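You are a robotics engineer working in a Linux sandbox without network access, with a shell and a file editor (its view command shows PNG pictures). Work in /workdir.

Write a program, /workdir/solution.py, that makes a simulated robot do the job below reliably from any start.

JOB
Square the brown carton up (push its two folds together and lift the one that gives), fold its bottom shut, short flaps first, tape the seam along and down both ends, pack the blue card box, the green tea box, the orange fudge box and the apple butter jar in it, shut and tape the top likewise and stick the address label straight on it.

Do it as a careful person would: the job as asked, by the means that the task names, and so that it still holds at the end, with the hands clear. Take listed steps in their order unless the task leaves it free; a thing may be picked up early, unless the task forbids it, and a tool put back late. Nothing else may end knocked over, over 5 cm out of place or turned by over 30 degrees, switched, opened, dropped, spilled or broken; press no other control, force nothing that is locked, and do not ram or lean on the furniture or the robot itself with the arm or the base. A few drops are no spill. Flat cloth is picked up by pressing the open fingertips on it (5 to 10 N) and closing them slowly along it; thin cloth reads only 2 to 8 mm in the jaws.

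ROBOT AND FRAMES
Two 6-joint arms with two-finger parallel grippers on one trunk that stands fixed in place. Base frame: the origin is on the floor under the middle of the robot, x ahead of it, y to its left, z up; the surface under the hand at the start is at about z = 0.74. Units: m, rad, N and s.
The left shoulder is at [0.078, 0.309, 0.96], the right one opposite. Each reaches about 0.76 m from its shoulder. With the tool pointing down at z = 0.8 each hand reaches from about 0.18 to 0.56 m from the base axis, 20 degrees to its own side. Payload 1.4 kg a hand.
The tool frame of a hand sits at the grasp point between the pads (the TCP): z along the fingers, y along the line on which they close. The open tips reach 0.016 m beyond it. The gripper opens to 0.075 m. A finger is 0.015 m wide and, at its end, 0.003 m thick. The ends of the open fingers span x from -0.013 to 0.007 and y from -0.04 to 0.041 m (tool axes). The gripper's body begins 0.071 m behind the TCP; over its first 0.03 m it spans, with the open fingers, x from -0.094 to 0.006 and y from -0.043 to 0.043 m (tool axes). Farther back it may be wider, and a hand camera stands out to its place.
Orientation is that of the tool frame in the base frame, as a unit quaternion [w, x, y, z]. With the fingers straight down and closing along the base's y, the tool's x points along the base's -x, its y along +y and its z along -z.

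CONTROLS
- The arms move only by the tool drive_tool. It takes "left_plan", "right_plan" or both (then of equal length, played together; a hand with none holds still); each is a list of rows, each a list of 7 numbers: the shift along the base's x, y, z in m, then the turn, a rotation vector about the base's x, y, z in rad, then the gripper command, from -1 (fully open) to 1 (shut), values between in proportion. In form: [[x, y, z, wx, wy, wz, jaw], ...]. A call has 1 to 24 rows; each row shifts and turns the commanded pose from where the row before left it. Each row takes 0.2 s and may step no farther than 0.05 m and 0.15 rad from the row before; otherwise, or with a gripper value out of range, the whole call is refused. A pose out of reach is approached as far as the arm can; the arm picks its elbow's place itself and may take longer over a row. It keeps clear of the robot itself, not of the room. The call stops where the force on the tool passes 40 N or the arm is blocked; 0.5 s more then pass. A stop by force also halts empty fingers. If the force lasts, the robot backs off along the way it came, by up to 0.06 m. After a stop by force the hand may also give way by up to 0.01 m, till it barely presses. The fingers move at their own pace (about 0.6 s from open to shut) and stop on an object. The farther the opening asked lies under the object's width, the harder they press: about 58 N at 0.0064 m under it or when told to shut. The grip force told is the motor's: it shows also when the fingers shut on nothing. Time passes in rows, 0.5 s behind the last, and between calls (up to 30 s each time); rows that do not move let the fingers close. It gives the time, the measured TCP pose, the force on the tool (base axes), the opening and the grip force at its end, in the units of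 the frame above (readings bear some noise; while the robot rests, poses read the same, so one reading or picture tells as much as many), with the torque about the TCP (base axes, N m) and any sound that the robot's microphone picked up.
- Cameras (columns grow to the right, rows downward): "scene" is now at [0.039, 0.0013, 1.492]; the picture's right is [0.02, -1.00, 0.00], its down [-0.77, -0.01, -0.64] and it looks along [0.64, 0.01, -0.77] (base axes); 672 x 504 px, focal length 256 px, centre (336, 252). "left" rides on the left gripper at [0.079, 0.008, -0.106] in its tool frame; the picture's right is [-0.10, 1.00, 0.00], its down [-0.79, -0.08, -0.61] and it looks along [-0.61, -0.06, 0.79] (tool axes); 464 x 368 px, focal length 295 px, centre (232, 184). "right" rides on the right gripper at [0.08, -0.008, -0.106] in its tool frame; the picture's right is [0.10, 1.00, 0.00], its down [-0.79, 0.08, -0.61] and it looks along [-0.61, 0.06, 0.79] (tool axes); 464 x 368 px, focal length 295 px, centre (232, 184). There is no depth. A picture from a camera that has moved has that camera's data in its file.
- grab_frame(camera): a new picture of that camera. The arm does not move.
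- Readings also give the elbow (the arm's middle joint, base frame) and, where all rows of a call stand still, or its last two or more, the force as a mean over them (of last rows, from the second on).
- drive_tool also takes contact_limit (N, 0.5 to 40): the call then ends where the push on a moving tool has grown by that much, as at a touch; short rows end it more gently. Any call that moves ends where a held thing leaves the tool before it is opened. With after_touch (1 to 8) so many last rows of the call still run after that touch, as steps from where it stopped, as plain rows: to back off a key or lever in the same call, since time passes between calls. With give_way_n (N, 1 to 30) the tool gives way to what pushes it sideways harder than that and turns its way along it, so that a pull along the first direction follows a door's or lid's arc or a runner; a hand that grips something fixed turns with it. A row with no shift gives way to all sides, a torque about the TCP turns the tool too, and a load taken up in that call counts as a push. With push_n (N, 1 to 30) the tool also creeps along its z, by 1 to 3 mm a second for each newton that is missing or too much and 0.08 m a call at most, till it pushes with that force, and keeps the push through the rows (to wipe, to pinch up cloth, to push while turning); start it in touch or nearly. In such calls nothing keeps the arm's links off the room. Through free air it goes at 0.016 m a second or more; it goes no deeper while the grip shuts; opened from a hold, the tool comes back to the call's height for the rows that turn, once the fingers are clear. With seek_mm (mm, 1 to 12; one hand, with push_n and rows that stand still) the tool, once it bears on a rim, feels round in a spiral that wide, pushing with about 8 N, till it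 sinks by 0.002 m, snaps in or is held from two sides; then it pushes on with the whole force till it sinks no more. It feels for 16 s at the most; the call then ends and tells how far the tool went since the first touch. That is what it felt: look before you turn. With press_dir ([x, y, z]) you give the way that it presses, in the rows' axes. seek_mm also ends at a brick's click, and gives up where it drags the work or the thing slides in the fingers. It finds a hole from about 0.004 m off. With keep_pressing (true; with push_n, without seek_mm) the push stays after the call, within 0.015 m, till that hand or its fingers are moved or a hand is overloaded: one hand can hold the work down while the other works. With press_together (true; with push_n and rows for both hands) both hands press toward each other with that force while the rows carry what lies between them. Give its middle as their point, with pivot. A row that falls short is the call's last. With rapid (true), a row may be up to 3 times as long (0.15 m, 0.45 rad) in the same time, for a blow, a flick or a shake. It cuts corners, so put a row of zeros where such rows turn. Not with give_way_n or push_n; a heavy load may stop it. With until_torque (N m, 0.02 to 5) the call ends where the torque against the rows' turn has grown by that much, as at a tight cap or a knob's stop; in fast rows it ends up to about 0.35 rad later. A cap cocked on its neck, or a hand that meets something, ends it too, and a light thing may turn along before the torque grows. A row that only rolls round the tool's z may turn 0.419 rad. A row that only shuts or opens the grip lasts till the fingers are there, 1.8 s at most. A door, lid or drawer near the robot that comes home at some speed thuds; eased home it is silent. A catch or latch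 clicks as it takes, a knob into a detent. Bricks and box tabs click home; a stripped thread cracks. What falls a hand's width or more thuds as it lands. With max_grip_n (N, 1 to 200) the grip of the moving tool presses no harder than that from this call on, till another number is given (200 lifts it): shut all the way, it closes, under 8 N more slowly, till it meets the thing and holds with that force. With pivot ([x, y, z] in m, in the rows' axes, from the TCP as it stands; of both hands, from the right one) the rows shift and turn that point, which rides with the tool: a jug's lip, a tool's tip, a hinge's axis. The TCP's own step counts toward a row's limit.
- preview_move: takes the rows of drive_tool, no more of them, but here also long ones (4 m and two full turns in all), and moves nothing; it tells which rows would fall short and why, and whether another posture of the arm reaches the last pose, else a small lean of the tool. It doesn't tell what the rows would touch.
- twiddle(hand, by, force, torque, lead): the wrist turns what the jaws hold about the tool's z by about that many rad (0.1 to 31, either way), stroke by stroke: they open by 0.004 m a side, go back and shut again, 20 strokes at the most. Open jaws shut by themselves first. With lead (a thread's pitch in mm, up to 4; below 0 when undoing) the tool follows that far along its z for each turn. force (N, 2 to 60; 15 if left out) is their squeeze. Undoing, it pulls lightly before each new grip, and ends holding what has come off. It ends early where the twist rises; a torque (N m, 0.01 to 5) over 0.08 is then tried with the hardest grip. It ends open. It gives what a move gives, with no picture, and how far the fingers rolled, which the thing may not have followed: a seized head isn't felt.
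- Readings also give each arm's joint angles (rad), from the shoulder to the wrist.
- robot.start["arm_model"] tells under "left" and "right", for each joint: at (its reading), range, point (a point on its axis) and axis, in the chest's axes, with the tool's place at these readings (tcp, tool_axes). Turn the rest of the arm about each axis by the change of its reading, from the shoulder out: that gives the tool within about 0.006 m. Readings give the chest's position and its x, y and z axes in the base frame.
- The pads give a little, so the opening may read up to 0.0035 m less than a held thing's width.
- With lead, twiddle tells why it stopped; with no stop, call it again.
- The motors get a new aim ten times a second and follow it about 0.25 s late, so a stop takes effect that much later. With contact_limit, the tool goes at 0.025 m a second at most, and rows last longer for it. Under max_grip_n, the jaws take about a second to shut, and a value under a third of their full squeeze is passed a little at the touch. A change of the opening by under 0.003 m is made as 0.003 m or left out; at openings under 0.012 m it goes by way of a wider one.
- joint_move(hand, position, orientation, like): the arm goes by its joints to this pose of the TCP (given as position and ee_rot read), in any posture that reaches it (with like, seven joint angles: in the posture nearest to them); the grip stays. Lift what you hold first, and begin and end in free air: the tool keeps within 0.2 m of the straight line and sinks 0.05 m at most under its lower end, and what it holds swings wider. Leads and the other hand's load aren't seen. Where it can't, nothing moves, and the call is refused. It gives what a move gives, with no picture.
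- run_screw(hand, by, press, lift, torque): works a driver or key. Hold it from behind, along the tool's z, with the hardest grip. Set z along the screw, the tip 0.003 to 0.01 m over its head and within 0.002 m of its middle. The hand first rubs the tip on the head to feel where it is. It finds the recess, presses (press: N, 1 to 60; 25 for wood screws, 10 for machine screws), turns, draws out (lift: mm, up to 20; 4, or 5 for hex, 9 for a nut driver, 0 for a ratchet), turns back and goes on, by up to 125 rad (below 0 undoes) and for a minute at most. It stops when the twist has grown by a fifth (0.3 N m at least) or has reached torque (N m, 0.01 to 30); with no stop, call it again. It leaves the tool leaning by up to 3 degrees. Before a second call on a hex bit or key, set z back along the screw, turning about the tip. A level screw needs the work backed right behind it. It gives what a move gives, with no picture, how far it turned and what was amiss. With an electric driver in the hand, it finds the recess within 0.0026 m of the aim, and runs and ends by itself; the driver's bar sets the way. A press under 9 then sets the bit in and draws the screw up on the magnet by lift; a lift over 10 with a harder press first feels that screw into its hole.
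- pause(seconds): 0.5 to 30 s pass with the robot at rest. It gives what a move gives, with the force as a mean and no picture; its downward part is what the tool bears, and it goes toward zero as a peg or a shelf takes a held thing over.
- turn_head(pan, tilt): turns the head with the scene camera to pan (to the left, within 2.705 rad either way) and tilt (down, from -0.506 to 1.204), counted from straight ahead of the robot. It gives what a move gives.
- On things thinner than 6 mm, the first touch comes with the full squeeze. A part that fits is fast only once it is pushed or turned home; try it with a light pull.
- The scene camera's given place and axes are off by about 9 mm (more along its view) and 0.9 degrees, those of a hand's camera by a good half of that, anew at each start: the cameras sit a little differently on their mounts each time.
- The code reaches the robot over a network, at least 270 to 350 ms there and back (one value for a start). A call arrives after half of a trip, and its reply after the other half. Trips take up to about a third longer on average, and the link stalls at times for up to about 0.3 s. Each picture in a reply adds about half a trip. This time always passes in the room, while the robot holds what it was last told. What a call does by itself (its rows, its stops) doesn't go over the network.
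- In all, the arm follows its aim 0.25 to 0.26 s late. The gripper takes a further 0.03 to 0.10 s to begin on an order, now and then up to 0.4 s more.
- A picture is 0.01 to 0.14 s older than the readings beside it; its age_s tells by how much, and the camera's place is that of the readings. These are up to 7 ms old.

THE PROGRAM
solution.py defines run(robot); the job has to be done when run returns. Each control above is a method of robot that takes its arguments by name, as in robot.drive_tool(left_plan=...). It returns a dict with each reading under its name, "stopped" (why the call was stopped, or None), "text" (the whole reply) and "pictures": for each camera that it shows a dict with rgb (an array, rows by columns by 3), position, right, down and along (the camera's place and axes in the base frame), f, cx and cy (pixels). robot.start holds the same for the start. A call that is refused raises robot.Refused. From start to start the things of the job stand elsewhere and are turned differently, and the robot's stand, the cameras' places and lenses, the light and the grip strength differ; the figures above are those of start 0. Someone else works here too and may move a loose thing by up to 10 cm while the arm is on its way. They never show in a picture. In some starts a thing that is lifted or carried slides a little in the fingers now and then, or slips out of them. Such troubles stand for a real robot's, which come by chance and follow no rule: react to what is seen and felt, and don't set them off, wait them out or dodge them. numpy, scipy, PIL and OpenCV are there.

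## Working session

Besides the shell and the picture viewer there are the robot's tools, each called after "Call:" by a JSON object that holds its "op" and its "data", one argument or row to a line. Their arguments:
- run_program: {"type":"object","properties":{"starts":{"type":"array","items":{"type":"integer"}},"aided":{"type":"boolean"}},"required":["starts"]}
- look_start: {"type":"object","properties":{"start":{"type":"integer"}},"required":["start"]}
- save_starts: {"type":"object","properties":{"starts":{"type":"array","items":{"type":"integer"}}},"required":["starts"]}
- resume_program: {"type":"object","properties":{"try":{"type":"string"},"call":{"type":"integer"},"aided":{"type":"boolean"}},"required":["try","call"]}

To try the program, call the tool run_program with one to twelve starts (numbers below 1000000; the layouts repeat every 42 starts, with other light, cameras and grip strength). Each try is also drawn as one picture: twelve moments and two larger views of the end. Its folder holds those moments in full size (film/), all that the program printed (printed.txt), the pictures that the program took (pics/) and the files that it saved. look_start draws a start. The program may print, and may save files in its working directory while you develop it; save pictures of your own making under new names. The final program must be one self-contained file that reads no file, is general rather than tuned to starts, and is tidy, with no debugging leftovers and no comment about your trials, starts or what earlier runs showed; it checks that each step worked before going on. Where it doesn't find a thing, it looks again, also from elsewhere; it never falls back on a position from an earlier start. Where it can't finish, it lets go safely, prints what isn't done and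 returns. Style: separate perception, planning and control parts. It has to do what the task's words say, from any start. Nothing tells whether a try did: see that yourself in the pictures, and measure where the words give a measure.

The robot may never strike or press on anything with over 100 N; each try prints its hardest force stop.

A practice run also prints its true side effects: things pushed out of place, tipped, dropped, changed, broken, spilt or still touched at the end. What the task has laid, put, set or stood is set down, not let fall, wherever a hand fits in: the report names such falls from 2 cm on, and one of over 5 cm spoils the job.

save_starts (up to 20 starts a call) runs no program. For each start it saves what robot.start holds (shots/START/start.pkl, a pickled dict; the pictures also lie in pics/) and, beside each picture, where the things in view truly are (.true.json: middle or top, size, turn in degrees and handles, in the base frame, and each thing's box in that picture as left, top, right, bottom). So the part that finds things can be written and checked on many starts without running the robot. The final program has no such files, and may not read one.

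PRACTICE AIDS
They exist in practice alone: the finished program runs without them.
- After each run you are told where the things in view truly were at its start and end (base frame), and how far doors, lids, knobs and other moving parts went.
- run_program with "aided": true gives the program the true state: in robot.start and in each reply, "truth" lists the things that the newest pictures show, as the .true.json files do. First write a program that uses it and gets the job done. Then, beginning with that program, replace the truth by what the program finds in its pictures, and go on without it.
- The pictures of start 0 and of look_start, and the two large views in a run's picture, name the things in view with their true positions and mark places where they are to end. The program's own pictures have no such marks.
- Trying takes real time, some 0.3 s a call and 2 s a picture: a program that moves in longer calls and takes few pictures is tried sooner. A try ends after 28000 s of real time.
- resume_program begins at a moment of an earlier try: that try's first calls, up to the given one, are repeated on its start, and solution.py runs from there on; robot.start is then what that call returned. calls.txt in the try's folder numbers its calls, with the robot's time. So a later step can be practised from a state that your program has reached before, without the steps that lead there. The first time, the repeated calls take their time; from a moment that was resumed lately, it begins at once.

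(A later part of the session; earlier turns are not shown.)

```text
truly, parts that move: brown carton front bottom flap turns from 90 (shut) to 0 (open) degrees: 0 at the start, 0 to 0 on the way, 0 at the end; brown carton left bottom flap turns from 90 (shut) to 0 (open) degrees: 0 at the start, 0 to 0 on the way, 0 at the end; brown carton back bottom flap turns from 90 (shut) to 0 (open) degrees: 0 at the start, 0 to 0 on the way, 0 at the end; brown carton left wall turns from 90 (shut) to 0 (open) degrees: 2 at the start, 2 to 2 on the way, 2 at the end; brown carton back wall turns from 90 (shut) to 0 (open) degrees: 178 at the start, 178 to 178 on the way, 178 at the end; brown carton front top flap turns from 90 (shut) to 0 (open) degrees: 0 at the start, 0 to 0 on the way, 0 at the end; brown carton left top flap turns from 90 (shut) to 0 (open) degrees: 0 at the start, 0 to 0 on the way, 0 at the end; brown carton back top flap turns from 90 (shut) to 0 (open) degrees: 0 at the start, 0 to 0 on the way, 0 at the end
@58 Trying to find the things: not seen.
@113 Trying to find the things: not seen.
@174 Trying to find the things: not seen.
@230 Trying to find the things: not seen.
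@232 Not done: find the things; make room; square the carton; stand it bottom up; lay the tape gun ready; fold the bottom shut; tape the bottom; lay it on its side; stand it upright; pack the blue card box; pack the green tea box; pack the orange fudge box; pack the apple butter jar; fold the top shut; tape the top; stick the label on; put the tape gun back.

start 77: the program ran to its end; ended at 960 s after 494 calls; force stops 0; side effects: none; picture: runs/100_start77/film.png
truly, at the start (base frame, m): brown carton middle [0.37, -0.07, 0.742], turned -90.0 degrees; blue card box middle [0.268, 0.15, 0.75], turned 66.0 degrees; brown carton inside top [0.325, -0.07, 0.823], turned -90.0 degrees; green tea box middle [0.238, 0.272, 0.759], turned -148.0 degrees; orange fudge box middle [0.371, 0.321, 0.755], turned -33.0 degrees; apple butter jar middle [0.44, 0.076, 0.764], turned -91.0 degrees; address label middle [0.515, 0.19, 0.815], turned -90.0 degrees; brown carton left bottom flap middle [0.283, -0.04, 0.748], turned to 0.0 degrees (shut 90.0, open 0.0); brown carton front bottom flap middle [0.279, -0.07, 0.742], turned to 0.0 degrees (shut 90.0, open 0.0); brown carton left wall middle [0.37, -0.04, 0.748], turned to 2.0 degrees (shut 90.0, open 0.0); brown carton back bottom flap middle [0.279, -0.23, 0.751], turned to 0.0 degrees (shut 90.0, open 0.0); brown carton left top flap middle [0.457, -0.04, 0.748], turned to 0.0 degrees (shut 90.0, open 0.0); brown carton back wall middle [0.37, -0.23, 0.751], turned to 178.0 degrees (shut 90.0, open 0.0); brown carton front top flap middle [0.461, -0.07, 0.742], turned to 0.0 degrees (shut 90.0, open 0.0); brown carton back top flap middle [0.461, -0.23, 0.751], turned to 0.0 degrees (shut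 90.0, open 0.0); label feeder middle [0.541, 0.19, 0.777], turned -90.0 degrees
truly, at the end (base frame, m): brown carton middle [0.24, 0.04, 0.871], turned -84.0 degrees; blue card box middle [0.246, 0.199, 0.75], turned 39.0 degrees; green tea box middle [0.238, 0.272, 0.759], turned -148.0 degrees; orange fudge box middle [0.371, 0.321, 0.755], turned -33.0 degrees; apple butter jar middle [0.394, 0.19, 0.764], turned -79.0 degrees; address label middle [0.515, 0.19, 0.815], turned -90.0 degrees; red tape gun middle [0.398, -0.619, 0.769], turned 41.0 degrees
truly, parts that move: brown carton left bottom flap turns from 90 (shut) to 0 (open) degrees: 0 at the start, 0 to 114.3 on the way, 87.5 at the end; brown carton front bottom flap turns from 90 (shut) to 0 (open) degrees: 0 at the start, -0.7 to 91.1 on the way, 52.4 at the end; brown carton left wall turns from 90 (shut) to 0 (open) degrees: 2 at the start, 2 to 135 on the way, 89.7 at the end; brown carton back bottom flap turns from 90 (shut) to 0 (open) degrees: 0 at the start, -2.1 to 90.3 on the way, 53.4 at the end; brown carton left top flap turns from 90 (shut) to 0 (open) degrees: 0 at the start, 0 to 1.7 on the way, 1.4 at the end; brown carton back wall turns from 90 (shut) to 0 (open) degrees: 178 at the start, 45 to 178 on the way, 90.3 at the end; brown carton front top flap turns from 90 (shut) to 0 (open) degrees: 0 at the start, -3.5 to 2.6 on the way, 0.8 at the end; brown carton back top flap turns from 90 (shut) to 0 (open) degrees: 0 at the start, -5.6 to 4.5 on the way, 0.7 at the end
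@439 Trying to tape the bottom: the tape has not stuck all the way.
@457 Trying to tape the bottom: the right hand has no reach for the move.
@473 Trying to tape the bottom: the right hand has no reach for the move.
@489 Trying to tape the bottom: the right hand has no reach for the move.
@494 Not done: tape the bottom; lay it on its side; stand it upright; pack the blue card box; pack the green tea box; pack the orange fudge box; pack the apple butter jar; fold the top shut; tape the top; stick the label on; put the tape gun back.
```

```bash
cd /workdir; cat trc.py; cat dv.py; for s in 68 69 75 77; do echo == $s; grep -A14 '# tape the bottom' runs/100_start$s/log.txt | cut -c1-150; done
```

```text
"""trc.py RUN START lo hi : tips in the carton's frame (as last known) per call"""
import core as c, dv, numpy as np, pickle, sys
from core import *
run,s,lo,hi=sys.argv[1],*map(int,sys.argv[2:5]); arms=[a for a in ARMS if len(sys.argv)<6 or a.name[0] in sys.argv[5]]
for st,L in dv.logs(run,s): pass
for k in pickle.load(open(f'runs/{run}_start{s}/calls.pkl','rb')):
    if not lo<=k[0]<=hi: continue
    if k[1]=='grab_frame': print(k[0],'pic'); continue
    e=[e for e in L if e['n']<k[0] and 'state' in e][-1:] or L[:1]
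    v,S=dv.view_of(e[-1]); F=S.carton.rim if S.carton.standing else S.carton.frame; o=[]
    for a in arms:
        q=dv.joints(k[2],a); P=Frame(*a.chain(q)[:2]); R=F.axes.T@P.axes; tip=F.local(P.place(TIP))
        o+=[a.name[0],'%d,%d,%d'%tuple(tip*1000),'z%d,%d,%d'%tuple(R[:,2]*100),'g%.0f'%(k[2][a.name+'_finger_gap']*1000),'F%d,%d,%d'%tuple(F.axes.T@k[2][a.name+'_force'])]
    print(k[0],*o,k[2].get('heard') or '',(k[2].get('stopped') or '')[:60])
import pickle,glob,cv2,numpy as np
def logs(run,start='*'):
    for d in sorted(glob.glob(f'/workdir/runs/{run}_start{start}'),key=lambda d:int(d.split('start')[1])):
        try: L=pickle.load(open(d+'/log.pkl','rb'))
        except FileNotFoundError: continue
        for e in L: e['pic']['rgb']=cv2.imdecode(e['pic']['rgb'],1); e['T']={t['name']:t for t in e.get('truth') or []}
        yield int(d.split('start')[1]),L
def mont(ims,c,name='a'):
    ims=list(ims)
    while len(ims)%c: ims.append(ims[0]*0)
    cv2.imwrite(f'/workdir/v/{name}.png',np.vstack([np.hstack(ims[i:i+c]) for i in range(0,len(ims),c)])[...,::-1])
def pose(e,a):
    from core import Frame,V,Rotation
    w,x,y,z=e[a.name+'_ee_rot']; return Frame(V(*e[a.name+'_position']),Rotation.from_quat([x,y,z,w]).as_matrix())
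def joints(e,a): return np.array(e[a.name+'_joint angles'])[[0,1,3,4,5,6]]
np.set_printoptions(precision=1,suppress=True,linewidth=200)
def view_of(e):
    """the view and state that the program had at a logged picture"""
    import core as c
    c.ROBOT=None; S=c.loads(e['state']); cam=c.Camera.of(e['pic']); C=c.Calibration(); C.unknowns=S['unknowns']
    for a,x in zip(c.ARMS,S['errors']): a.errors=x
    if e['camera']=='scene':
        v=c.View(C.camera(cam),e['pic']['rgb']); v.hidden|=v.mask([c.PLATFORM.corners()],2)
        for a in c.ARMS: v.hide(*a.balls(joints(e,a),e[a.name+'_finger_gap']))
    else:
        a=c.LEFT if e['camera']=='left' else c.RIGHT; read=pose(e,a); true=c.Frame(*a.chain(joints(e,a))[:2])
        v=c.View(c.replace(cam,origin=true.place(read.local(cam.origin)),axes=true.axes@read.axes.T@cam.axes),e['pic']['rgb'])
        x,r=a.balls(joints(e,a),e[a.name+'_finger_gap']); v.hide(x[:len(c.HAND)-5],r[:len(c.HAND)-5]-.004)
    return v,S['scene']
def overlay(v,rgb,things,z=2,dim=True):
    im=cv2.resize(rgb,None,fx=z,fy=z,interpolation=cv2.INTER_CUBIC)
    if dim: m=cv2.resize(np.uint8(v.hidden),None,fx=z,fy=z)>0; im[m]=im[m]//2+np.uint8([0,0,60])
    for t,col in things:
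        for h in (t.hulls() if t else []): cv2.polylines(im,[cv2.convexHull(np.int32((v.project(h)+.5)*z*16-8))],True,col,1,cv2.LINE_AA,4)
    return im
def check(run,step):
    """the job as it stood at a checkpoint"""
    import core as c
    c.ROBOT=None; c.DevJob=type('DevJob',(c.Job,),{}); c.DevEye=type('DevEye',(c.Eye,),{})
    C=pickle.load(open(sorted(glob.glob('/workdir/runs/%s*'%run))[-1]+'/checks.pkl','rb')); k,=[k for k in C if k.startswith(step)]
    job,err=c.loads(C[k][1])
    for a,x in zip(c.ARMS,err): a.errors=x
    return job
== 68
# tape the bottom 373 745s
 C 454 -132 40 up s89 [90 96 90 90]  ~ -0,-0,1 
 c 376 tape g  -9,-8,-1 
 grasp 15.0 -1.0
 C 259 -14 10 up s90 [90 90 90 90] res36 ~ -5,-1,1 
Trying to tape the bottom: the tape has not stuck all the way.
 C 259 -14 10 up s90 [90 90 90 90] res36 ~ -5,-1,1 
 C 255 -19 11 up s89 [48 96 90 90] res41 ~ none 
Trying to tape the bottom: not seen.
 C 251 -16 9 up s90 [53 90 53 90] res17 ~ 1,-2,1 
 C 255 -22 9 up s89 [47 96 90 90] res44 ~ none 
Trying to tape the bottom: not seen.
 C 248 -18 7 up s90 [53 90 53 90] res18 ~ 0,-3,1 
 C 249 -18 6 up s92 [46 96 90 90] res48 ~ none 
Trying to tape the bottom: not seen.
== 69
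# tape the bottom 395 834s
 C 416 -132 39 up s88 [90 94 90 90]  ~ -1,1,-0 
 c 398 tape g  -8,-15,-2 
 grasp 17.0 -2.0
 C 295 -23 40 up s90 [90 90 90 90]  ~ 0,-0,1 
Trying to tape the bottom: the tape has not stuck all the way.
 C 295 -23 40 up s90 [90 90 90 90]  ~ 0,-0,1 
Trying to tape the bottom: the far flap is not down.
 C 306 -14 37 up s90 [53 90 0 90]  ~ -3,3,-1 
 C 300 -16 37 up s91 [90 93 90 90]  ~ 1,1,0 
Trying to tape the bottom: the right hand has no room for the move.
 C 303 -21 36 up s90 [53 90 53 90]  ~ -1,4,-0 
 C 305 -18 37 up s90 [90 93 89 90]  ~ -1,0,1 
Trying to tape the bottom: the right hand has no room for the move.
Not done: tape the bottom; lay it on its side; stand it upright; pack the blue card box; pack the green tea box; pack the orange fudge box; pack the a
== 75
# tape the bottom 347 703s
 C 433 -109 38 up s90 [90 97 90 90]  ~ -2,1,0 
 c 350 tape g  -10,-13,-2 
 grasp 17.0 -2.0
 C 281 97 25 up s92 [90 90 90 90]  ~ 0,-1,2 
Trying to tape the bottom: the tape has not stuck all the way.
 C 281 97 25 up s92 [90 90 90 90]  ~ 1,-1,2 
 C 281 101 25 up s92 [90 96 90 90]  ~ -2,-2,3 
Trying to tape the bottom: the right hand has no reach for the move.
 C 283 98 26 up s92 [53 90 53 90]  ~ -0,-2,1 
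 C 281 100 25 up s92 [90 96 90 90] res4 ~ -2,-2,2 
Trying to tape the bottom: the right hand has no reach for the move.
 C 285 98 26 up s92 [53 90 53 90]  ~ -0,-2,1 
 C 283 101 26 up s91 [90 96 90 90] res4 ~ -2,-2,2 
Trying to tape the bottom: the right hand has no reach for the move.
== 77
# tape the bottom 347 695s
 C 448 -107 41 up s88 [90 90 90 90]  ~ -2,1,0 
 c 350 tape g  -4,-15,-1 
 grasp 16.0 -2.0
 C 344 50 2 up s90 [90 90 90 90]  ~ 3,-1,-0 
Trying to tape the bottom: the tape has not stuck all the way.
 ~ tape  4,14,1
 C 344 50 2 up s90 [90 90 90 90]  ~ 2,-2,-0 
 C 327 48 5 up s89 [52 97 72 88]  ~ 3,-0,-1 
Trying to tape the bottom: the right hand has no reach for the move.
 ~ tape  3,15,1
 C 324 49 6 up s90 [53 90 53 90]  ~ 2,-2,-1 
 C 325 48 6 up s89 [90 97 90 90]  ~ 2,0,-1 
Trying to tape the bottom: the right hand has no reach for the move.
 ~ tape  4,14,1
```

```bash
cd /workdir; python trc.py 100 69 415 472 | cut -c1-170; ls runs/100_start69 runs/100_start69/film
```

```text
415 l -1,71,-2 z-39,-72,-56 g56 F0,0,15 r 19,-166,121 z98,0,-16 g22 F0,-3,-3  
416 l 2,63,0 z-38,-73,-55 g56 F-1,1,15 r 19,-166,121 z98,0,-16 g22 F0,-2,-3  
417 l 3,62,0 z-38,-73,-55 g56 F-1,1,13 r 20,-158,121 z98,3,-16 g22 F1,-8,-3  
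418 l 3,62,0 z-38,-73,-55 g56 F0,0,15 r 21,-141,129 z98,3,-17 g22 F2,-4,-7 rip 
419 l 3,62,0 z-38,-73,-55 g56 F-1,0,14 r 19,-129,146 z98,4,-17 g22 F3,-7,-3 rip 
420 l 3,62,0 z-38,-73,-55 g56 F0,0,14 r 19,-129,160 z98,4,-17 g22 F0,-2,-6 rip 
421 l 3,62,0 z-38,-73,-55 g56 F0,0,15 r 19,-134,161 z98,3,-16 g22 F-1,0,-5  
422 l 0,68,-1 z-39,-72,-56 g56 F0,0,17 r 19,-133,162 z98,3,-16 g22 F0,1,-5  
423 l 0,68,-1 z-39,-72,-56 g56 F0,0,16 r 21,-139,166 z98,4,-16 g22 F3,-4,-2  
424 l 0,68,-1 z-39,-72,-56 g56 F0,0,15 r 18,-150,164 z98,2,-16 g22 F-1,0,-4  
425 l 0,68,-1 z-39,-72,-56 g56 F0,0,16 r 19,-161,166 z98,1,-16 g22 F-2,2,-5  
426 l 0,68,-1 z-39,-72,-56 g56 F0,0,16 r 18,-170,168 z98,0,-16 g22 F0,0,-4  
427 l 0,68,-1 z-39,-72,-56 g56 F0,-1,16 r 19,-170,179 z98,0,-16 g22 F0,0,-5  
428 l 0,68,-1 z-39,-72,-56 g56 F0,0,16 r 19,-168,187 z98,0,-16 g22 F0,0,-6  
429 l 0,68,-1 z-39,-72,-56 g56 F0,0,16 r 20,-158,194 z98,1,-16 g22 F-1,0,-7  
430 l 0,68,-1 z-39,-72,-56 g56 F0,0,16 r 19,-145,199 z98,1,-15 g22 F1,-1,-3  
431 l 0,68,-1 z-39,-72,-56 g56 F0,0,16 r 16,-142,166 z97,1,-22 g22 F2,-4,-1  
432 l 0,68,-1 z-39,-72,-56 g56 F0,0,15 r 15,-136,131 z96,1,-24 g22 F0,-2,-4 snap 
433 l 0,68,-1 z-39,-72,-56 g56 F0,0,15 r 19,-125,140 z97,0,-21 g22 F0,-2,-3  
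434 l 0,68,-1 z-39,-72,-56 g56 F0,0,16 r 20,-117,146 z97,-2,-19 g22 F1,-4,-2  
435 l 0,68,-1 z-39,-72,-56 g56 F0,-1,16 r 20,-109,150 z98,-5,-18 g22 F3,-7,-2  
436 l 0,68,-1 z-39,-72,-56 g56 F0,0,16 r 20,-102,153 z97,-8,-18 g22 F1,-7,-3 rip 
437 l 0,68,-1 z-39,-72,-56 g56 F0,-1,15 r 20,-80,153 z98,-5,-18 g22 F1,-7,-1  
438 l 1,56,19 z-39,-76,-50 g57 F0,-3,2 r 20,-61,145 z97,0,-21 g22 F0,-2,-1  
439 l -8,86,69 z-39,-75,-51 g56 F0,0,-1 r 19,-53,141 z97,3,-22 g22 F1,-4,-2  
440 l 57,50,37 z-42,-73,-53 g0 F0,1,0 r 18,-53,140 z97,3,-22 g22 F1,-3,-3  
441 l 54,128,-110 z-39,-46,-79 g0 F0,0,1 r 18,-51,139 z97,3,-23 g22 F0,-2,-2  
442 l 55,128,-110 z-39,-46,-79 g0 F1,-3,0 r 14,-18,131 z96,5,-25 g22 F1,0,-6  
443 l 55,128,-110 z-39,-46,-79 g0 F2,-2,0 r 18,2,139 z97,1,-23 g22 F1,-1,-4  
444 l 54,128,-110 z-39,-46,-79 g0 F1,-1,0 r 18,23,143 z97,-1,-22 g22 F1,-2,-2  
445 l 55,128,-110 z-39,-46,-79 g0 F1,-2,0 r 18,49,141 z97,-3,-22 g22 F1,-1,0  
446 l 55,128,-110 z-39,-46,-79 g0 F1,-2,0 r 18,69,145 z97,-7,-20 g22 F-1,-2,-3  
447 l 56,129,-111 z-38,-46,-79 g0 F2,-4,-1 r 19,91,149 z97,-9,-17 g22 F0,-3,0  
448 l 60,130,-112 z-37,-46,-80 g0 F0,-1,0 r 20,111,153 z98,-13,-14 g22 F0,-6,-2  
449 l 64,131,-113 z-35,-46,-81 g0 F1,-1,0 r 22,134,156 z98,-15,-10 g22 F2,-9,-1  
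450 l 67,131,-114 z-35,-46,-81 g0 F2,-1,1 r 20,143,159 z97,-17,-12 g22 F0,-12,-1  
451 l 68,131,-114 z-34,-46,-81 g0 F4,0,1 r 18,148,160 z97,-18,-13 g22 F-1,-12,-4  
452 l 68,131,-114 z-34,-46,-81 g0 F3,0,0 r 18,149,163 z97,-18,-13 g22 F2,-9,-4  
453 l 68,131,-114 z-34,-46,-81 g0 F3,0,1 r 16,159,177 z97,-17,-12 g22 F-3,-9,-4  
454 l 70,132,-114 z-34,-46,-81 g0 F4,0,0 r 16,170,178 z97,-19,-11 g22 F1,-10,-3  
455 l 70,133,-114 z-34,-46,-81 g0 F5,0,1 r 16,179,178 z97,-21,-10 g22 F3,-10,1  
456 l 71,133,-114 z-34,-46,-81 g0 F5,0,1 r 17,184,175 z96,-23,-8 g22 F2,-13,2  
457 l 71,133,-114 z-34,-46,-81 g0 F5,1,1 r 16,189,160 z95,-27,-6 g22 F2,-11,5  
458 l 72,136,-113 z-34,-46,-81 g0 F7,-4,1 r 17,191,160 z96,-26,-6 g22 F2,-13,3  
459 l 72,136,-114 z-34,-46,-81 g0 F6,-1,0 r 15,188,153 z95,-27,-7 g22 F3,-7,3  
460 l 63,140,-115 z-36,-44,-81 g0 F2,-4,0 r 7,154,109 z93,-30,-17 g22 F2,1,0 snap 
461 l 59,142,-115 z-37,-43,-81 g0 F2,-1,0 r 6,145,116 z92,-33,-16 g22 F-2,-2,-3  
462 l 60,135,-114 z-37,-45,-80 g0 F-1,3,0 r 6,144,116 z92,-33,-16 g22 F0,-1,-3  
463 l 65,131,-113 z-35,-46,-80 g0 F0,0,0 r 19,14,233 z98,-3,-15 g22 F-3,3,-7  
464 l 65,131,-113 z-35,-46,-80 g0 F0,1,0 r 20,-160,235 z98,0,-16 g22 F-4,7,-8  
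465 l 65,134,-117 z-34,-45,-81 g0 F0,0,0 r 20,-160,235 z98,0,-16 g22 F-1,1,-5  
466 l 60,51,29 z-42,-72,-54 g0 F0,1,-1 r 20,-160,235 z98,0,-16 g22 F0,1,-4  
467 l 60,51,30 z-41,-72,-54 g0 F0,1,0 r -159,-371,162 z60,-56,-56 g22 F0,4,-4  
468 l 60,51,30 z-41,-72,-54 g0 F0,0,0 r -351,-376,-137 z18,-5,-98 g22 F0,2,0  
469 l 60,51,30 z-41,-72,-54 g0 F0,0,0 r -348,-381,-146 z21,-6,-97 g22 F0,1,0  
470 l 60,51,30 z-41,-72,-54 g0 F0,0,0 r -353,-376,-169 z19,-4,-97 g22 F1,-5,1  
471 l 60,51,30 z-41,-72,-54 g0 F0,0,0 r -350,-377,-169 z20,-4,-97 g22 F0,0,0  
472 l 60,51,30 z-41,-72,-54 g0 F0,0,0 r -351,-377,-170 z19,-4,-97 g62 F0,2,0  
runs/100_start69:
calls.pkl
calls.txt
checks.pkl
film
film.png
log.pkl
log.txt
pics
printed.txt
solution.py

runs/100_start69/film:
00_0s.png
01_139s.png
02_282s.png
03_450s.png
04_634s.png
05_733s.png
06_840s.png
07_980s.png
08_1005s.png
09_1091s.png
10_1108s.png
11_1136s.png
```

View /workdir/runs/100_start69/film.png

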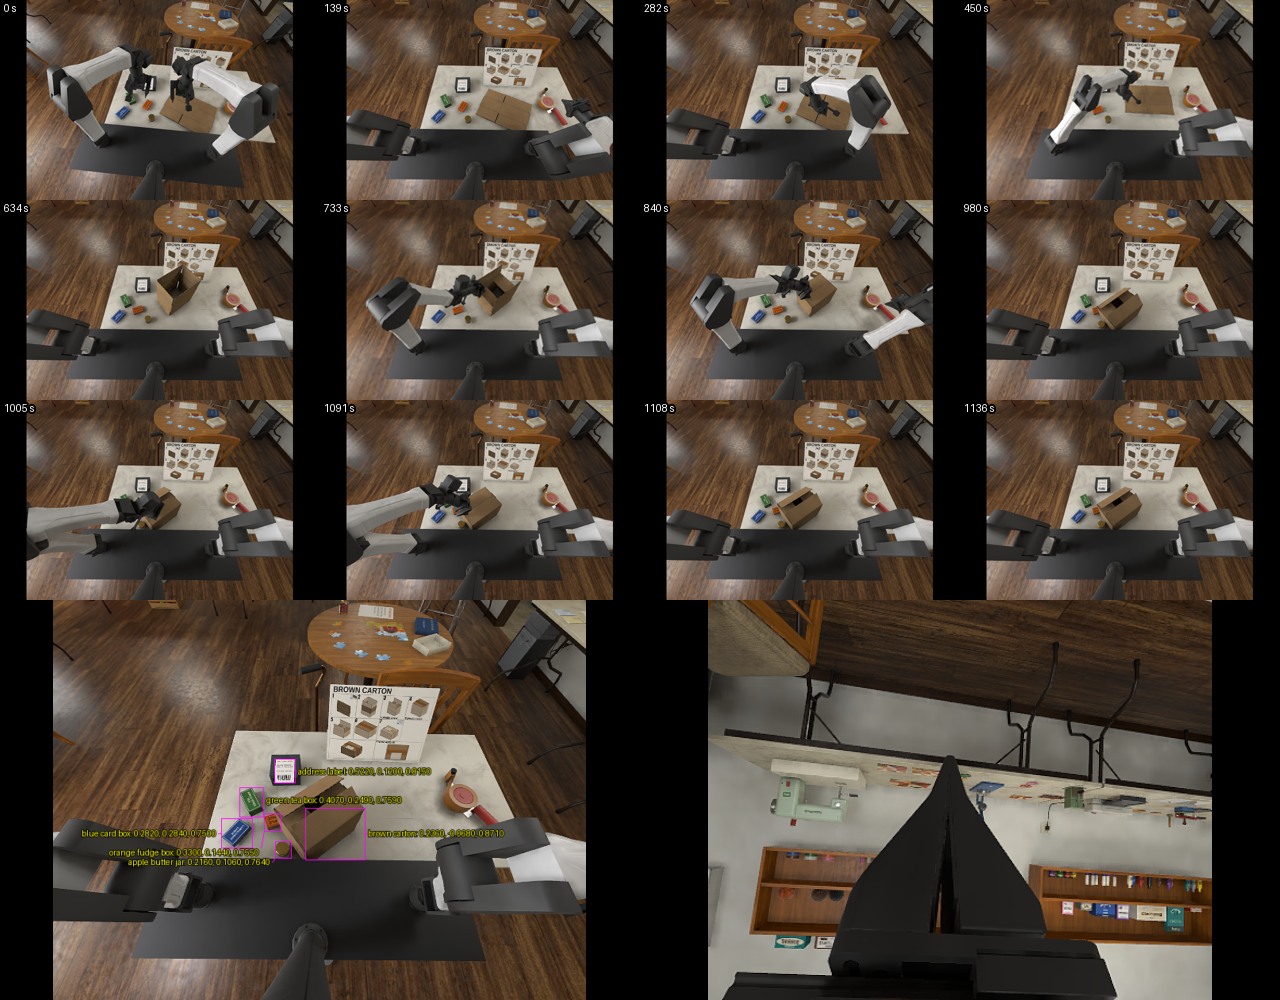

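```bash
cd /workdir; cat > t_rol2.py <<'EOF'
"""t_rol2.py RUN START.. : roller (read) y,z in the rim's frame per call, from the last confirm picture of each taping"""
import core as c, dv, numpy as np, pickle, sys
from core import *
run=sys.argv[1]
for s in sys.argv[2:]:
    for st,L in dv.logs(run,s): pass
    K=pickle.load(open(f'runs/{run}_start{s}/calls.pkl','rb'))
    for e in L:
        if not e['note'].startswith('tape') or 'state' not in e: continue
        c.ROBOT=None; S=c.loads(e['state']); key=S['key'][RIGHT]
        if key.spot[0]<.1 or key.held is None: continue
        v,sc=dv.view_of(e); F=sc.carton.rim; p=F.local(key.points[0])
        if p[2]>-.04: continue
        t,_=true_carton(e['T'],sc.carton); o=[]
        for k in K:
            if e['n']-1<=k[0]<e['n']+int(__import__('os').environ.get('N',26)) and k[1]=='drive_tool':
                P=Frame(*RIGHT.chain(dv.joints(k[2],RIGHT))[:2]); r=F.local(P.place(key.spot))*1000; h=k[2].get('heard') or ''
                o.append('%d,%d%s'%(r[1],r[2],h[:1].upper()))
        T=e['T'].get('red tape gun'); off=''
        if T:
            P=Frame(*RIGHT.chain(dv.joints(e,RIGHT))[:2]); G=P.axes@GUN_GRASP.axes.T; vv=V(*T['centre'])-T['handles'][0]; a=G@V(.0935,.017,0); G=turn_of(np.cross(a,vv)/length(a)/length(vv))@G
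            off='true-read %d,%d,%d'%tuple(1000*(t.rim.local(V(*T['centre'])+G@V(.1405,-.0495,0))-F.local(P.place(key.spot))))
        print(s,e['note'][9:],e['n'],off,'|',*o)
EOF
python t_rol2.py 100 68 69 75 77 70 71 74 67 72; echo; python t_rol2.py 098 54 55 56 57
```

```text
68 bottom 390 true-read 4,-6,0 | -133,-57 -134,-55 -118,-53 -117,-53 -117,-53 -100,-54 -86,-41R -85,-23R -70,-16 -75,-15R -74,-16 -81,-12 -94,-12 -109,-8 -122,-6 -122,3 -119,11 -108,19 -97,21 -86,-3 -78,-38S -74,-36 -73,-30 -72,-27 -71,-26R -50,-26
69 bottom 412 true-read 1,1,2 | -134,-56 -134,-55 -126,-52 -126,-53 -126,-53 -111,-52 -93,-44R -81,-26R -81,-12R -88,-12 -87,-11 -95,-8 -106,-10 -120,-9 -131,-7 -132,3 -129,11 -119,18 -106,23 -94,-4 -86,-39S -85,-34 -83,-29 -83,-27 -82,-25R -61,-25
75 bottom 364 true-read 0,3,2 | -135,-56 -134,-54 -126,-51 -125,-53 -126,-54 -113,-52 -108,-42R -93,-29R -89,-11R -94,-9 -94,-10 -103,-7 -116,-8 -128,-7 -129,0 -128,13 -118,20 -103,21 -94,-6 -94,-39S -93,-34 -92,-28 -91,-27R -72,-28 -59,-28 -21,-34
77 bottom 368 true-read 0,0,3 | -136,-56 -134,-54 -123,-51 -124,-51 -124,-51 -110,-54R -86,-47 -86,-22R -86,-12R -91,-11 -91,-11 -100,-7 -114,-8 -126,-8 -128,3 -126,12 -117,22 -104,20 -93,-5 -91,-36S -89,-31 -89,-29 -87,-28R -78,-28 -57,-28 -38,-32
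70 bottom 351 true-read 0,0,2 | -133,-57 -135,-53 -125,-53 -125,-54 -125,-54 -119,-52 -115,-41R -113,-26R -112,-11 -124,-8 -124,-8 -126,-6 -132,0 -127,7 -122,15 -110,21 -102,20 -100,11R -98,10 -89,11 -72,11R -56,11R -43,11R -28,10R -28,10 -28,10
70 top 756 true-read 3,-1,-1 | -133,-58 -135,-54 -124,-51 -124,-51 -124,-51 -119,-52R -120,-41S -119,-24R -120,-12R -125,-11 -125,-11 -130,-4 -127,0 -125,15 -121,24 -103,19 -101,14 -98,13R -88,12R -72,13 -57,13R -43,12R -27,13R -27,13 -27,13 -27,13
71 bottom 363 true-read 3,-1,0 | -136,-56 -134,-55 -123,-53 -123,-53 -123,-53 -117,-52 -112,-41 -109,-24R -107,-11R -120,-9 -120,-9 -124,-8 -126,-1 -126,9 -120,17 -109,24 -100,18 -100,14R -99,14 -85,15R -70,14 -54,14R -40,15R -26,14R -26,15 -25,14
71 top 777 true-read 4,0,0 | -135,-57 -134,-53 -122,-53 -121,-54 -122,-54 -117,-53R -116,-41S -116,-25R -117,-12R -123,-12 -122,-11 -127,-4 -125,0 -124,15 -113,21 -99,19 -97,13R -96,12 -86,11R -69,11 -55,12R -40,12R -25,12R -24,12 -24,12 -25,13
74 bottom 366 true-read 1,3,2 | -135,-51 -134,-52 -126,-53 -127,-52 -127,-52 -122,-53 -117,-41R -114,-25R -111,-11 -126,-7R -126,-7 -128,-5 -132,0 -129,9 -123,16 -113,23 -105,18 -102,11R -101,10 -88,10R -75,10 -57,9R -46,10R -30,10R -30,10 -30,10
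74 top 785 true-read 4,4,2 | -135,-53 -135,-53 -127,-51 -127,-51 -127,-51 -123,-52R -122,-42S -123,-27R -122,-12R -129,-11 -127,-12 -133,-3 -131,0 -127,14 -120,22 -105,20 -100,11R -100,11 -90,11R -75,11 -59,10R -45,10R -31,10R -31,10 -30,10 -30,10
67 bottom 345 true-read 0,1,0 | -135,-58 -134,-55 -126,-51 -126,-53 -126,-53 -120,-51 -116,-43 -113,-28R -110,-12R -126,-10 -126,-10 -129,-7 -129,-3 -129,9 -120,16 -112,23 -102,19 -103,12R -102,11 -88,11R -72,11R -57,12 -45,12R -30,12R -29,12 -29,12
67 top 789 true-read 1,0,2 | -133,-58 -137,-55 -124,-50 -124,-51 -125,-51 -119,-51R -118,-40 -118,-26R -118,-14R -125,-12 -125,-12 -126,-3 -127,0 -126,14 -117,22 -104,20 -101,10R -99,10 -88,11R -72,10 -57,11R -41,10R -29,10R -28,10 -28,10 -28,11
72 bottom 357 true-read 3,-1,1 | -133,-58 -134,-54 -123,-53 -123,-53 -123,-53 -117,-52 -113,-41R -111,-26R -108,-12 -121,-10 -121,-10 -123,-6 -125,-1 -127,10 -121,18 -108,20 -101,20 -98,13R -97,12 -85,12R -71,13 -54,13R -40,12R -26,13R -26,13 -26,13
Traceback (most recent call last):
  File "/workdir/t_rol2.py", line 7, in <module>
    K=pickle.load(open(f'runs/{run}_start{s}/calls.pkl','rb'))
                  ~~~~^^^^^^^^^^^^^^^^^^^^^^^^^^^^^^^^^^^^^^^
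FileNotFoundError: [Errno 2] No such file or directory: 'runs/098_start54/calls.pkl'
```

```bash
cd /workdir; ls -d runs/09[3-8]_start* | tr '\n' ' '; sed -i "s/h\[:1\].upper()/''.join(w[0] for w in h.upper().split(', ') if w)/" t_rol2.py; N=11 python t_rol2.py 100 70 71 74 67 | grep top; N=11 python t_rol2.py 095 $(ls -d runs/095_start* | sed 's/.*start//'); N=11 python t_rol2.py 098 $(ls -d runs/098_start* | sed 's/.*start//')
```

```text
runs/093_start42 runs/093_start43 runs/093_start44 runs/093_start46 runs/093_start47 runs/093_start49 runs/093_start50 runs/093_start51 runs/093_start53 runs/093_start54 runs/093_start56 runs/093_start57 runs/094_start19 runs/095_start42 runs/095_start44 runs/095_start46 runs/095_start47 runs/095_start49 runs/095_start50 runs/095_start51 runs/095_start52 runs/095_start53 runs/095_start54 runs/095_start56 runs/095_start57 runs/096_start17 runs/097_start6 runs/098_start45 runs/098_start49 runs/098_start50 runs/098_start55 runs/098_start58 runs/098_start59 runs/098_start60 runs/098_start61 runs/098_start62 runs/098_start63 runs/098_start64 runs/098_start65 70 top 756 true-read 3,-1,-1 | -133,-58 -135,-54 -124,-51 -124,-51 -124,-51 -119,-52R -120,-41SR -119,-24R -120,-12R -125,-11 -125,-11
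71 top 777 true-read 4,0,0 | -135,-57 -134,-53 -122,-53 -121,-54 -122,-54 -117,-53R -116,-41SR -116,-25R -117,-12R -123,-12 -122,-11
74 top 785 true-read 4,4,2 | -135,-53 -135,-53 -127,-51 -127,-51 -127,-51 -123,-52R -122,-42SR -123,-27R -122,-12R -129,-11 -127,-12
67 top 789 true-read 1,0,2 | -133,-58 -137,-55 -124,-50 -124,-51 -125,-51 -119,-51R -118,-40 -118,-26R -118,-14R -125,-12 -125,-12
42 bottom 325 true-read 2,1,2 | -135,-50 -127,-50 -127,-50 -121,-52 -119,-43 -117,-27R -116,-12 -129,-11 -130,-6 -133,-1 -130,10
42 top 798 true-read 0,4,2 | -135,-52 -129,-53 -129,-53 -126,-52R -126,-41 -125,-27 -126,-12 -131,-11 -133,-5 -133,1 -131,16
44 bottom 308 true-read 0,8,6 | -136,-52 -133,-50 -134,-50 -130,-50R -129,-45 -126,-26R -125,-13R -136,-11 -136,-5 -139,0 -138,11
44 top 712 true-read -2,10,6 | -137,-53 -134,-50 -135,-51 -133,-52R -133,-43 -132,-28R -132,-12R -138,-11 -141,-5 -141,3 -137,14
51 bottom 348 true-read 3,1,1 | -134,-57 -127,-53 -128,-54 -125,-52 -122,-42R -121,-26R -120,-12 -128,-12 -132,-4 -133,2 -129,11
51 top 835 true-read 1,4,2 | -136,-51 -128,-53 -129,-52 -127,-52RSR -127,-42 -127,-26R -126,-11R -132,-11 -134,-6 -134,0 -132,17
52 bottom 367 true-read 0,4,4 | -134,-52 -130,-52 -130,-52 -127,-51R -123,-43 -121,-25R -119,-12 -130,-9R -132,-6 -134,0 -134,11
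52 top 860 true-read 0,7,4 | -136,-51 -130,-51 -130,-51 -128,-53 -128,-43 -128,-28 -128,-11 -134,-10 -136,-4 -135,0 -130,13
52 top 954 true-read 1,8,4 | -134,-53 -132,-53 -132,-52 -129,-52 -129,-42 -129,-27 -129,-12 -135,-10 -137,-4 -135,2 -134,15
53 bottom 490 true-read 1,3,3 | -133,-52 -130,-49 -130,-50 -126,-50R -123,-45 -122,-28R -120,-10R -131,-8 -132,-7 -134,-1 -134,11
53 top 939 true-read 0,5,4 | -135,-54 -131,-51 -131,-52 -128,-53R -127,-43 -127,-28R -127,-13R -134,-12 -137,-4 -134,0 -134,13
54 bottom 448 true-read -1,2,7 | -136,-52 -127,-50 -127,-51 -125,-51 -125,-46 -124,-26 -125,-11 -130,-10 -134,1 -132,13 -127,16
56 bottom 316 true-read -1,7,4 | -136,-57 -133,-50 -134,-52 -131,-50R -129,-46 -128,-25R -127,-11R -134,-11 -140,-5 -137,4 -134,12
56 top 813 true-read -1,7,5 | -136,-52 -134,-50 -134,-51 -131,-51R -130,-44 -131,-29R -130,-13R -136,-11 -139,-5 -137,1 -136,15
57 bottom 339 true-read 1,1,4 | -135,-52 -127,-52 -127,-52 -124,-51R -124,-44 -124,-24R -124,-11R -132,-11 -134,-4 -130,6 -128,10
58 bottom 360 true-read 0,4,5 | -137,-52 -130,-49 -130,-51 -127,-51R -128,-44 -128,-27R -128,-13R -135,-12 -139,-5 -134,4 -131,12
59 bottom 360 true-read 3,1,2 | -135,-52 -126,-52 -126,-52 -123,-52R -120,-43 -119,-25R -118,-12 -128,-10 -132,-5 -130,5 -126,10
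62 bottom 359 true-read 5,2,4 | -136,-53 -125,-53R -125,-53 -123,-51 -119,-42 -117,-24R -115,-10R -127,-10 -127,-5 -128,-2 -131,12
65 bottom 393 true-read 0,3,4 | -137,-51 -126,-53 -126,-53 -124,-53R -122,-41 -121,-24R -119,-12R -129,-11 -129,-5 -131,3 -128,12
65 bottom 485 true-read 1,1,4 | -135,-52 -126,-50 -125,-52 -123,-52R -122,-42 -123,-27R -123,-13R -127,-13 -130,-8 -129,2 -125,14
65 bottom 575 true-read 0,2,5 | -137,-52 -125,-51R -125,-52 -123,-51 -123,-42R -123,-26 -122,-13R -128,-13 -131,-6 -129,3 -126,11
65 top 967 true-read 0,2,3 | -135,-54 -127,-49 -128,-50 -125,-52R -125,-44 -125,-28R -125,-14R -130,-13 -132,-6 -130,0 -130,14
```

```bash
cd /workdir; python - <<'EOF'
import pickle,glob,collections
C=collections.Counter()
for f in glob.glob('runs/100_start*/calls.pkl'):
    for k in pickle.load(open(f,'rb')):
        h=k[2].get('heard')
        if h: C[(k[3][:16],h)]+=1
for k,v in sorted(C.items()): print(k,v)
EOF
sed -n 756,764p runs/100_start70/calls.txt | cut -c1-200; grep -n "def is_taped" -A22 src/40_perception.py; cat t_taped.py
```

```text
('pack the orange ', 'thud') 1
('tape the bottom', 'rip') 119
('tape the bottom', 'snap') 14
('tape the bottom', 'thud') 2
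('tape the top', 'rip') 72
('tape the top', 'snap') 2
('tape the top', 'snap, rip') 5
('tape the top', 'snap, rip, snap') 2
756 1511.7 s grab_frame
757 1513.0 s drive_tool
758 1514.0 s drive_tool
759 1515.2 s drive_tool
760 1516.4 s drive_tool
761 1517.7 s drive_tool
762 1518.9 s drive_tool
763 1520.2 s drive_tool
764 1521.4 s drive_tool
303:def is_taped(view, carton):
304-    """Whether the seam and the left wall below it are more orange than the card beside them."""
305-    along = np.r_[np.linspace(-0.1, 0.1, 12), [Carton.LONG / 2] * 2][:, None]
306-    heights = np.r_[[Carton.CARD / 2] * 12, -0.013, -0.03][:, None]
307-    seam, card = (view.tint.sum(-1)[view.pixels(carton.rim.at(V(-across, across), along, heights))]
308-                  for across in (0.011, 0.052))
309-    return (seam.mean(1) > np.median(card) + 0.25).all()
310-
311-
312-def is_packed(view, good, carton):
313-    """Whether a good is seen in the carton. Card in deep shade looks as warm as some of them."""
314-    alike = view.tinted(good.tint, *good.tolerance) * ((view.light > 0.24) | (view.tint[..., 0] < 0))
315-    alike = cv2.blur(alike, (9, 9))
316-    return any((np.abs(carton.frame.local(place)[:2]) < V(Carton.WIDE, Carton.LONG) / 2).all()
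317-               for place in view.blobs(alike, TABLE_Z + 0.04, 5e-4))
318-
319-
320-def is_loaded(view, feeder):
321-    """Whether the label lies on the feeder."""
322-    top = feeder.frame.box((-0.05, -0.03, Feeder.HEIGHT), (0.025, 0.03, Feeder.HEIGHT)).corners()
323-    seen = view.mask([top]) & ~view.hidden
324-    return seen.sum() > 30 and view.dark()[seen].mean() < 0.5
325-
"""t_taped.py RUN.. : the looks after each strip"""
import dv,sys
from core import *
ims=[]
for run in sys.argv[1:]:
 for st,L in dv.logs(run):
  last=None
  for i,e in enumerate(L):
    if not e['note'].startswith('tape') or e['camera']!='scene': continue
    if not all(np.abs(dv.joints(e,a)-Arm.PARKED).max()<.15 for a in ARMS) or i+1>=len(L): continue
    v,S=dv.view_of(e); c=replace(dv.view_of(L[i+1])[1].carton,**SHUT)
    if last and last.apart(c)<.0015: continue
    last=c
    along = np.r_[np.linspace(-0.1, 0.1, 12), [Carton.LONG / 2] * 2][:, None]; heights = np.r_[[Carton.CARD / 2] * 12, -0.013, -0.03][:, None]
    px=[v.pixels(c.rim.at(V(-a,a),along,heights)) for a in (.011,.052)]; seam,card=(v.tint.sum(-1)[p] for p in px)
    print(run,st,e['n'],is_taped(v,c),np.int32((seam.mean(1)-np.median(card))*100))
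    x,y=np.int32(v.project(c.rim.origin)); im=cv2.resize(e['pic']['rgb'],None,fx=2.5,fy=2.5,interpolation=cv2.INTER_CUBIC)
    for r,k in zip(px[0][0].ravel()[-4:],px[0][1].ravel()[-4:]): cv2.circle(im,(int(k*2.5+1),int(r*2.5+1)),1,(0,255,0),-1)
    im=im[int(y*2.5)-140:int(y*2.5)+160,int(x*2.5)-165:int(x*2.5)+165].copy(); cv2.putText(im,'%d %d'%(st,e['n']),(3,14),0,.5,(0,0,255),1); ims.append(im)
dv.mont(ims[:16],4)
```

View /workdir/runs/100_start70/film.png

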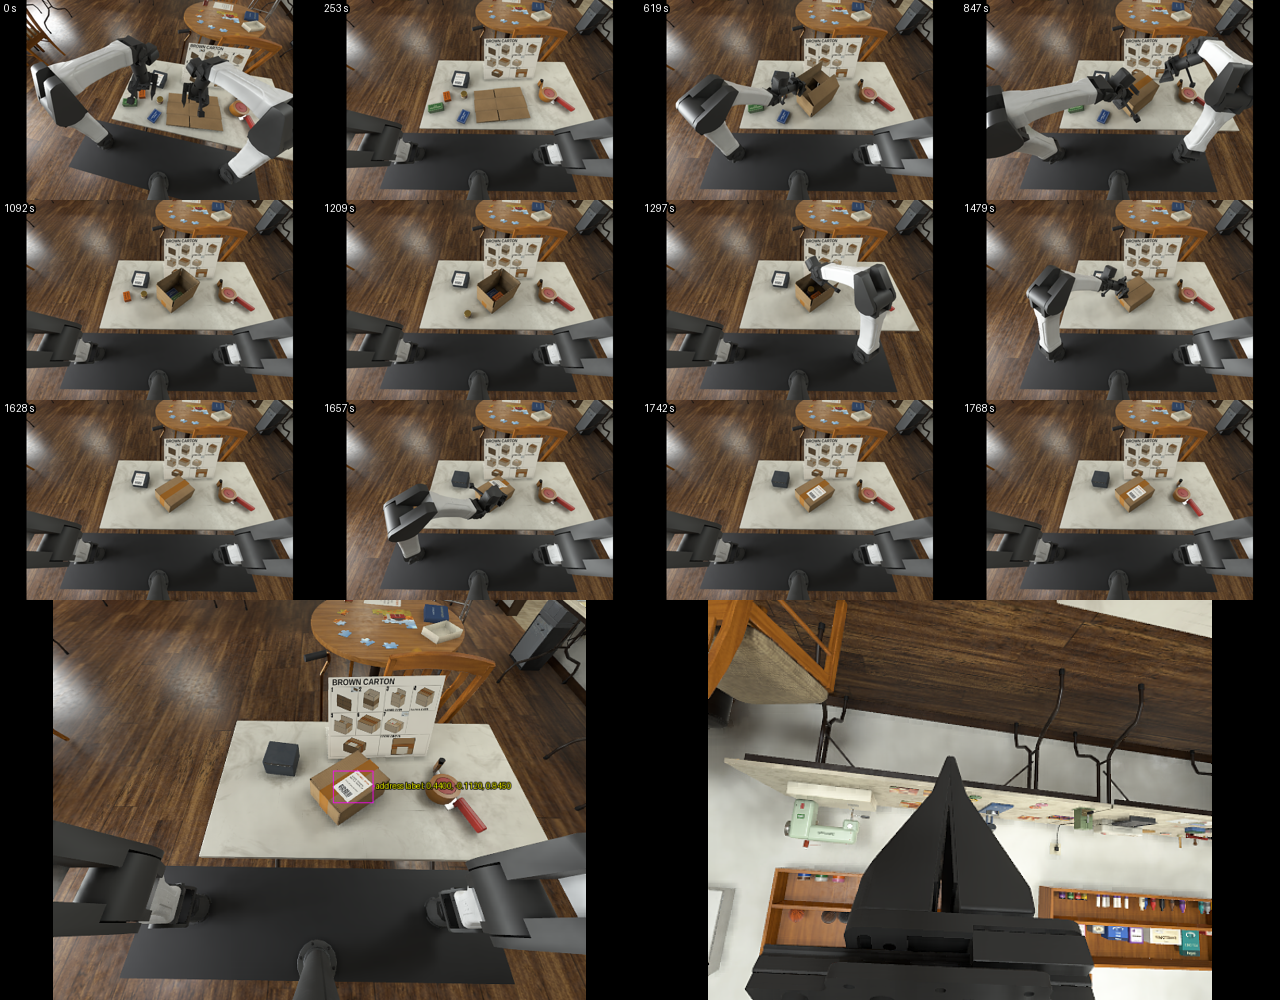

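```bash
cd /workdir; python - <<'EOF'
import dv,cv2,numpy as np
from core import *
best=[]
for st,L in dv.logs('100',70):
    for e in L:
        if e['camera']=='scene' or 'state' not in e: continue
        v,S=dv.view_of(e)
        h=S.leaflet.hulls()[0]
        loc=(h-v.origin)
        p=v.project(h); ins=((p>=0)&(p<[464,368])).all(1).sum()
        best.append((e['n'],e['camera'],ins))
print(best)
EOF
ls v | head -50; ls runs | head -20
```

```text
[(58, 'left', np.int64(0)), (463, 'right', np.int64(0)), (481, 'right', np.int64(4)), (487, 'left', np.int64(4)), (507, 'right', np.int64(0)), (527, 'right', np.int64(4)), (532, 'left', np.int64(0)), (550, 'right', np.int64(2)), (567, 'right', np.int64(4)), (572, 'left', np.int64(2)), (592, 'right', np.int64(0)), (612, 'right', np.int64(4))]
a.png
b.png
c.png
004_start1
005_start11
006_start11
007_start11
008_start11
009_start11
010_start11
011_start11
012_start11
013_start11
014_start11
015_start11
016_start11
017_start11
018_start11
019_start11
020_start11
021_start11
022_start11
023_start11
```

```bash
cd /workdir; python - <<'EOF'
import dv,cv2,numpy as np
from core import *
ims=[]
for st,L in dv.logs('100',70):
    for e in L:
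        if e['n'] not in (487,481): continue
        v,S=dv.view_of(e); F=S.leaflet.frame.child(NIL,Ry(S.leaflet.LEAN))
        q=v.project(np.array([F.at(0,.23,.31),F.at(0,-.23,.31),F.at(0,-.23,0),F.at(0,.23,0)]))
        H=cv2.getPerspectiveTransform(np.float32(q),np.float32([(0,0),(700,0),(700,480),(0,480)]))
        ims.append(cv2.warpPerspective(e['pic']['rgb'],H,(700,480),flags=cv2.INTER_CUBIC))
dv.mont(ims,2)
EOF
```

```text
(no output)
```

View /workdir/v/a.png

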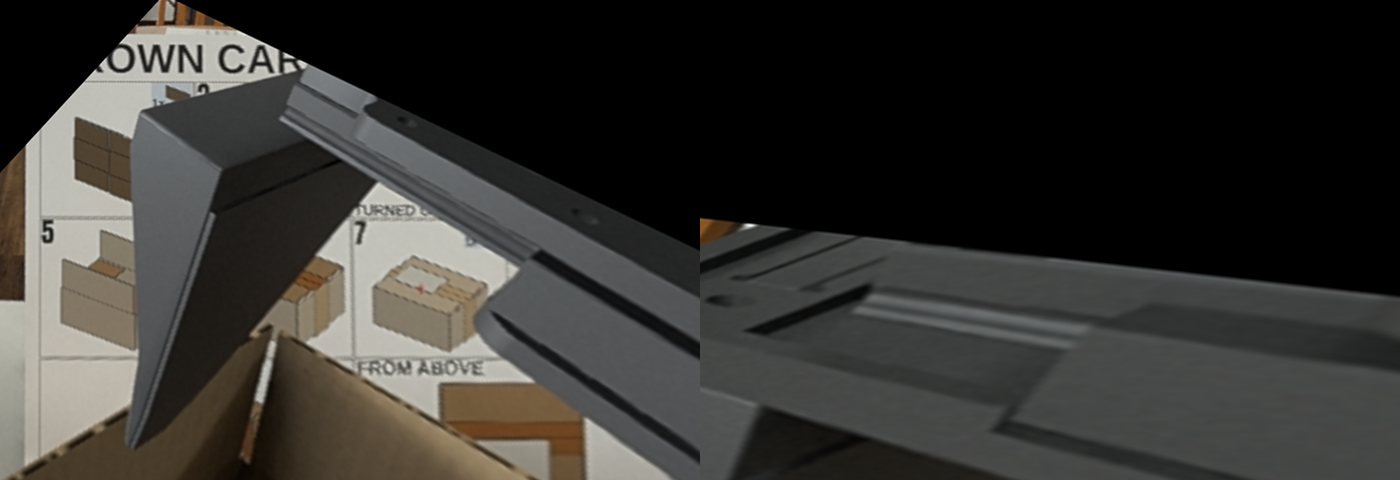

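```bash
cd /workdir; python trc.py 100 66 362 398 r | cut -c1-120; cat runs/100_start66/log.txt | tail -12 | cut -c1-150; python - <<'EOF'
import dv,cv2,numpy as np
ims=[]
for s,ns in ((66,(400,)),(67,(870,)),(73,(334,350)),(76,(52,)),(72,(790,))):
  for st,L in dv.logs('100',s):
    for n in ns:
        e=[e for e in L if e['n']<=n and e['camera']=='scene'][-1]; im=e['pic']['rgb'][100:420,130:672].copy(); cv2.putText(im,'%d %d'%(s,e['n']),(3,14),0,.5,(255,255,0),1); ims.append(im)
dv.mont(ims,2)
EOF
```

```text
362 r 20,-63,190 z98,0,-17 g22 F1,-1,2  
363 r 20,-63,190 z98,0,-17 g22 F0,0,1  
364 r 20,-34,192 z98,-1,-17 g22 F2,-2,2 rip 
365 r 19,-6,194 z98,-2,-16 g22 F1,-2,5 rip 
366 r 20,19,194 z98,-4,-16 g22 F1,-1,4  
367 r 19,47,193 z98,-6,-16 g22 F0,-1,1 rip 
368 r 19,74,191 z98,-7,-16 g22 F3,-1,3 rip 
369 r 19,101,188 z98,-8,-15 g22 F0,-1,2  
370 r 20,129,184 z98,-8,-14 g22 F0,-2,1 rip 
371 r 19,155,177 z98,-10,-14 g22 F-2,-2,0 rip 
372 r 19,166,177 z98,-10,-14 g22 F-1,-2,0  
373 r 19,173,179 z98,-10,-13 g22 F-2,-2,-1 rip 
374 r 19,175,180 z98,-9,-13 g22 F-1,-2,-1  
375 r 21,186,184 z98,-9,-13 g22 F-1,-1,-5  
376 r 19,198,182 z98,-9,-13 g22 F-1,-2,-5  
377 r 19,211,176 z98,-10,-13 g22 F0,0,-2  
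378 r 21,222,168 z98,-11,-12 g22 F0,0,-1  
379 r 20,233,144 z98,-12,-12 g22 F0,0,-3  
380 r 20,233,144 z98,-12,-12 g22 F0,0,-2  
381 r 18,225,141 z98,-15,-12 g22 F2,9,-3 rip 
382 r 19,221,136 z98,-12,-12 g22 F0,8,-3  
383 r 20,220,125 z98,-12,-11 g22 F0,5,-2 rip 
384 r 20,221,108 z98,-12,-12 g22 F0,8,-1 rip 
385 r 21,214,103 z98,-11,-12 g22 F-3,6,-4  
386 r 21,200,113 z98,-10,-13 g22 F0,5,-7 snap 
387 r 21,203,114 z98,-9,-13 g22 F-3,-1,-3  
388 r 21,202,114 z98,-9,-12 g22 F-1,-1,-4  
389 r 19,-119,241 z98,0,-16 g22 F-3,5,-9  
390 r 20,-158,241 z98,0,-16 g22 F-2,2,-7  
391 r 20,-158,241 z98,0,-16 g22 F-1,1,-6  
392 r 20,-158,241 z98,0,-16 g22 F-1,1,-5  
393 r -133,-363,191 z65,-57,-50 g18 F1,0,-1  
394 r -130,-361,204 z66,-57,-47 g0 F0,-3,0 thud stopped in row 1 (right hand): the held thing left the tool;
395 r -130,-362,203 z66,-57,-47 g0 F0,0,0  
396 r -124,-362,233 z70,-59,-39 g0 F0,-2,0  
397 r -124,-362,234 z70,-59,-39 g0 F0,0,-1  
398 r -152,-340,279 z70,-58,-39 g0 F2,-3,2  
 C 434 -134 36 up s88 [-0 38 1 0]  ~ -1,2,1 
 C 437 -132 37 up s88 [-0 96 -1 110]  ~ -2,5,-1 
 C 435 -132 37 up s88 [48 96 -1 111]  ~ -1,5,-0 
# tape the bottom 318 655s
 C 432 -133 35 up s90 [90 96 90 90]  ~ -4,4,1 
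 c 321 tape g  -7,-16,-2 
 grasp 14.0 -2.0
Trying to tape the bottom: stopped in row 1 (right hand): the held thing left the tool; the commanded pose is now the measured one.
Trying to tape the bottom: not seen.
Trying to tape the bottom: not seen.
Trying to tape the bottom: not seen.
Not done: tape the bottom; lay it on its side; stand it upright; pack the blue card box; pack the green tea box; pack the orange fudge box; pack the a
```

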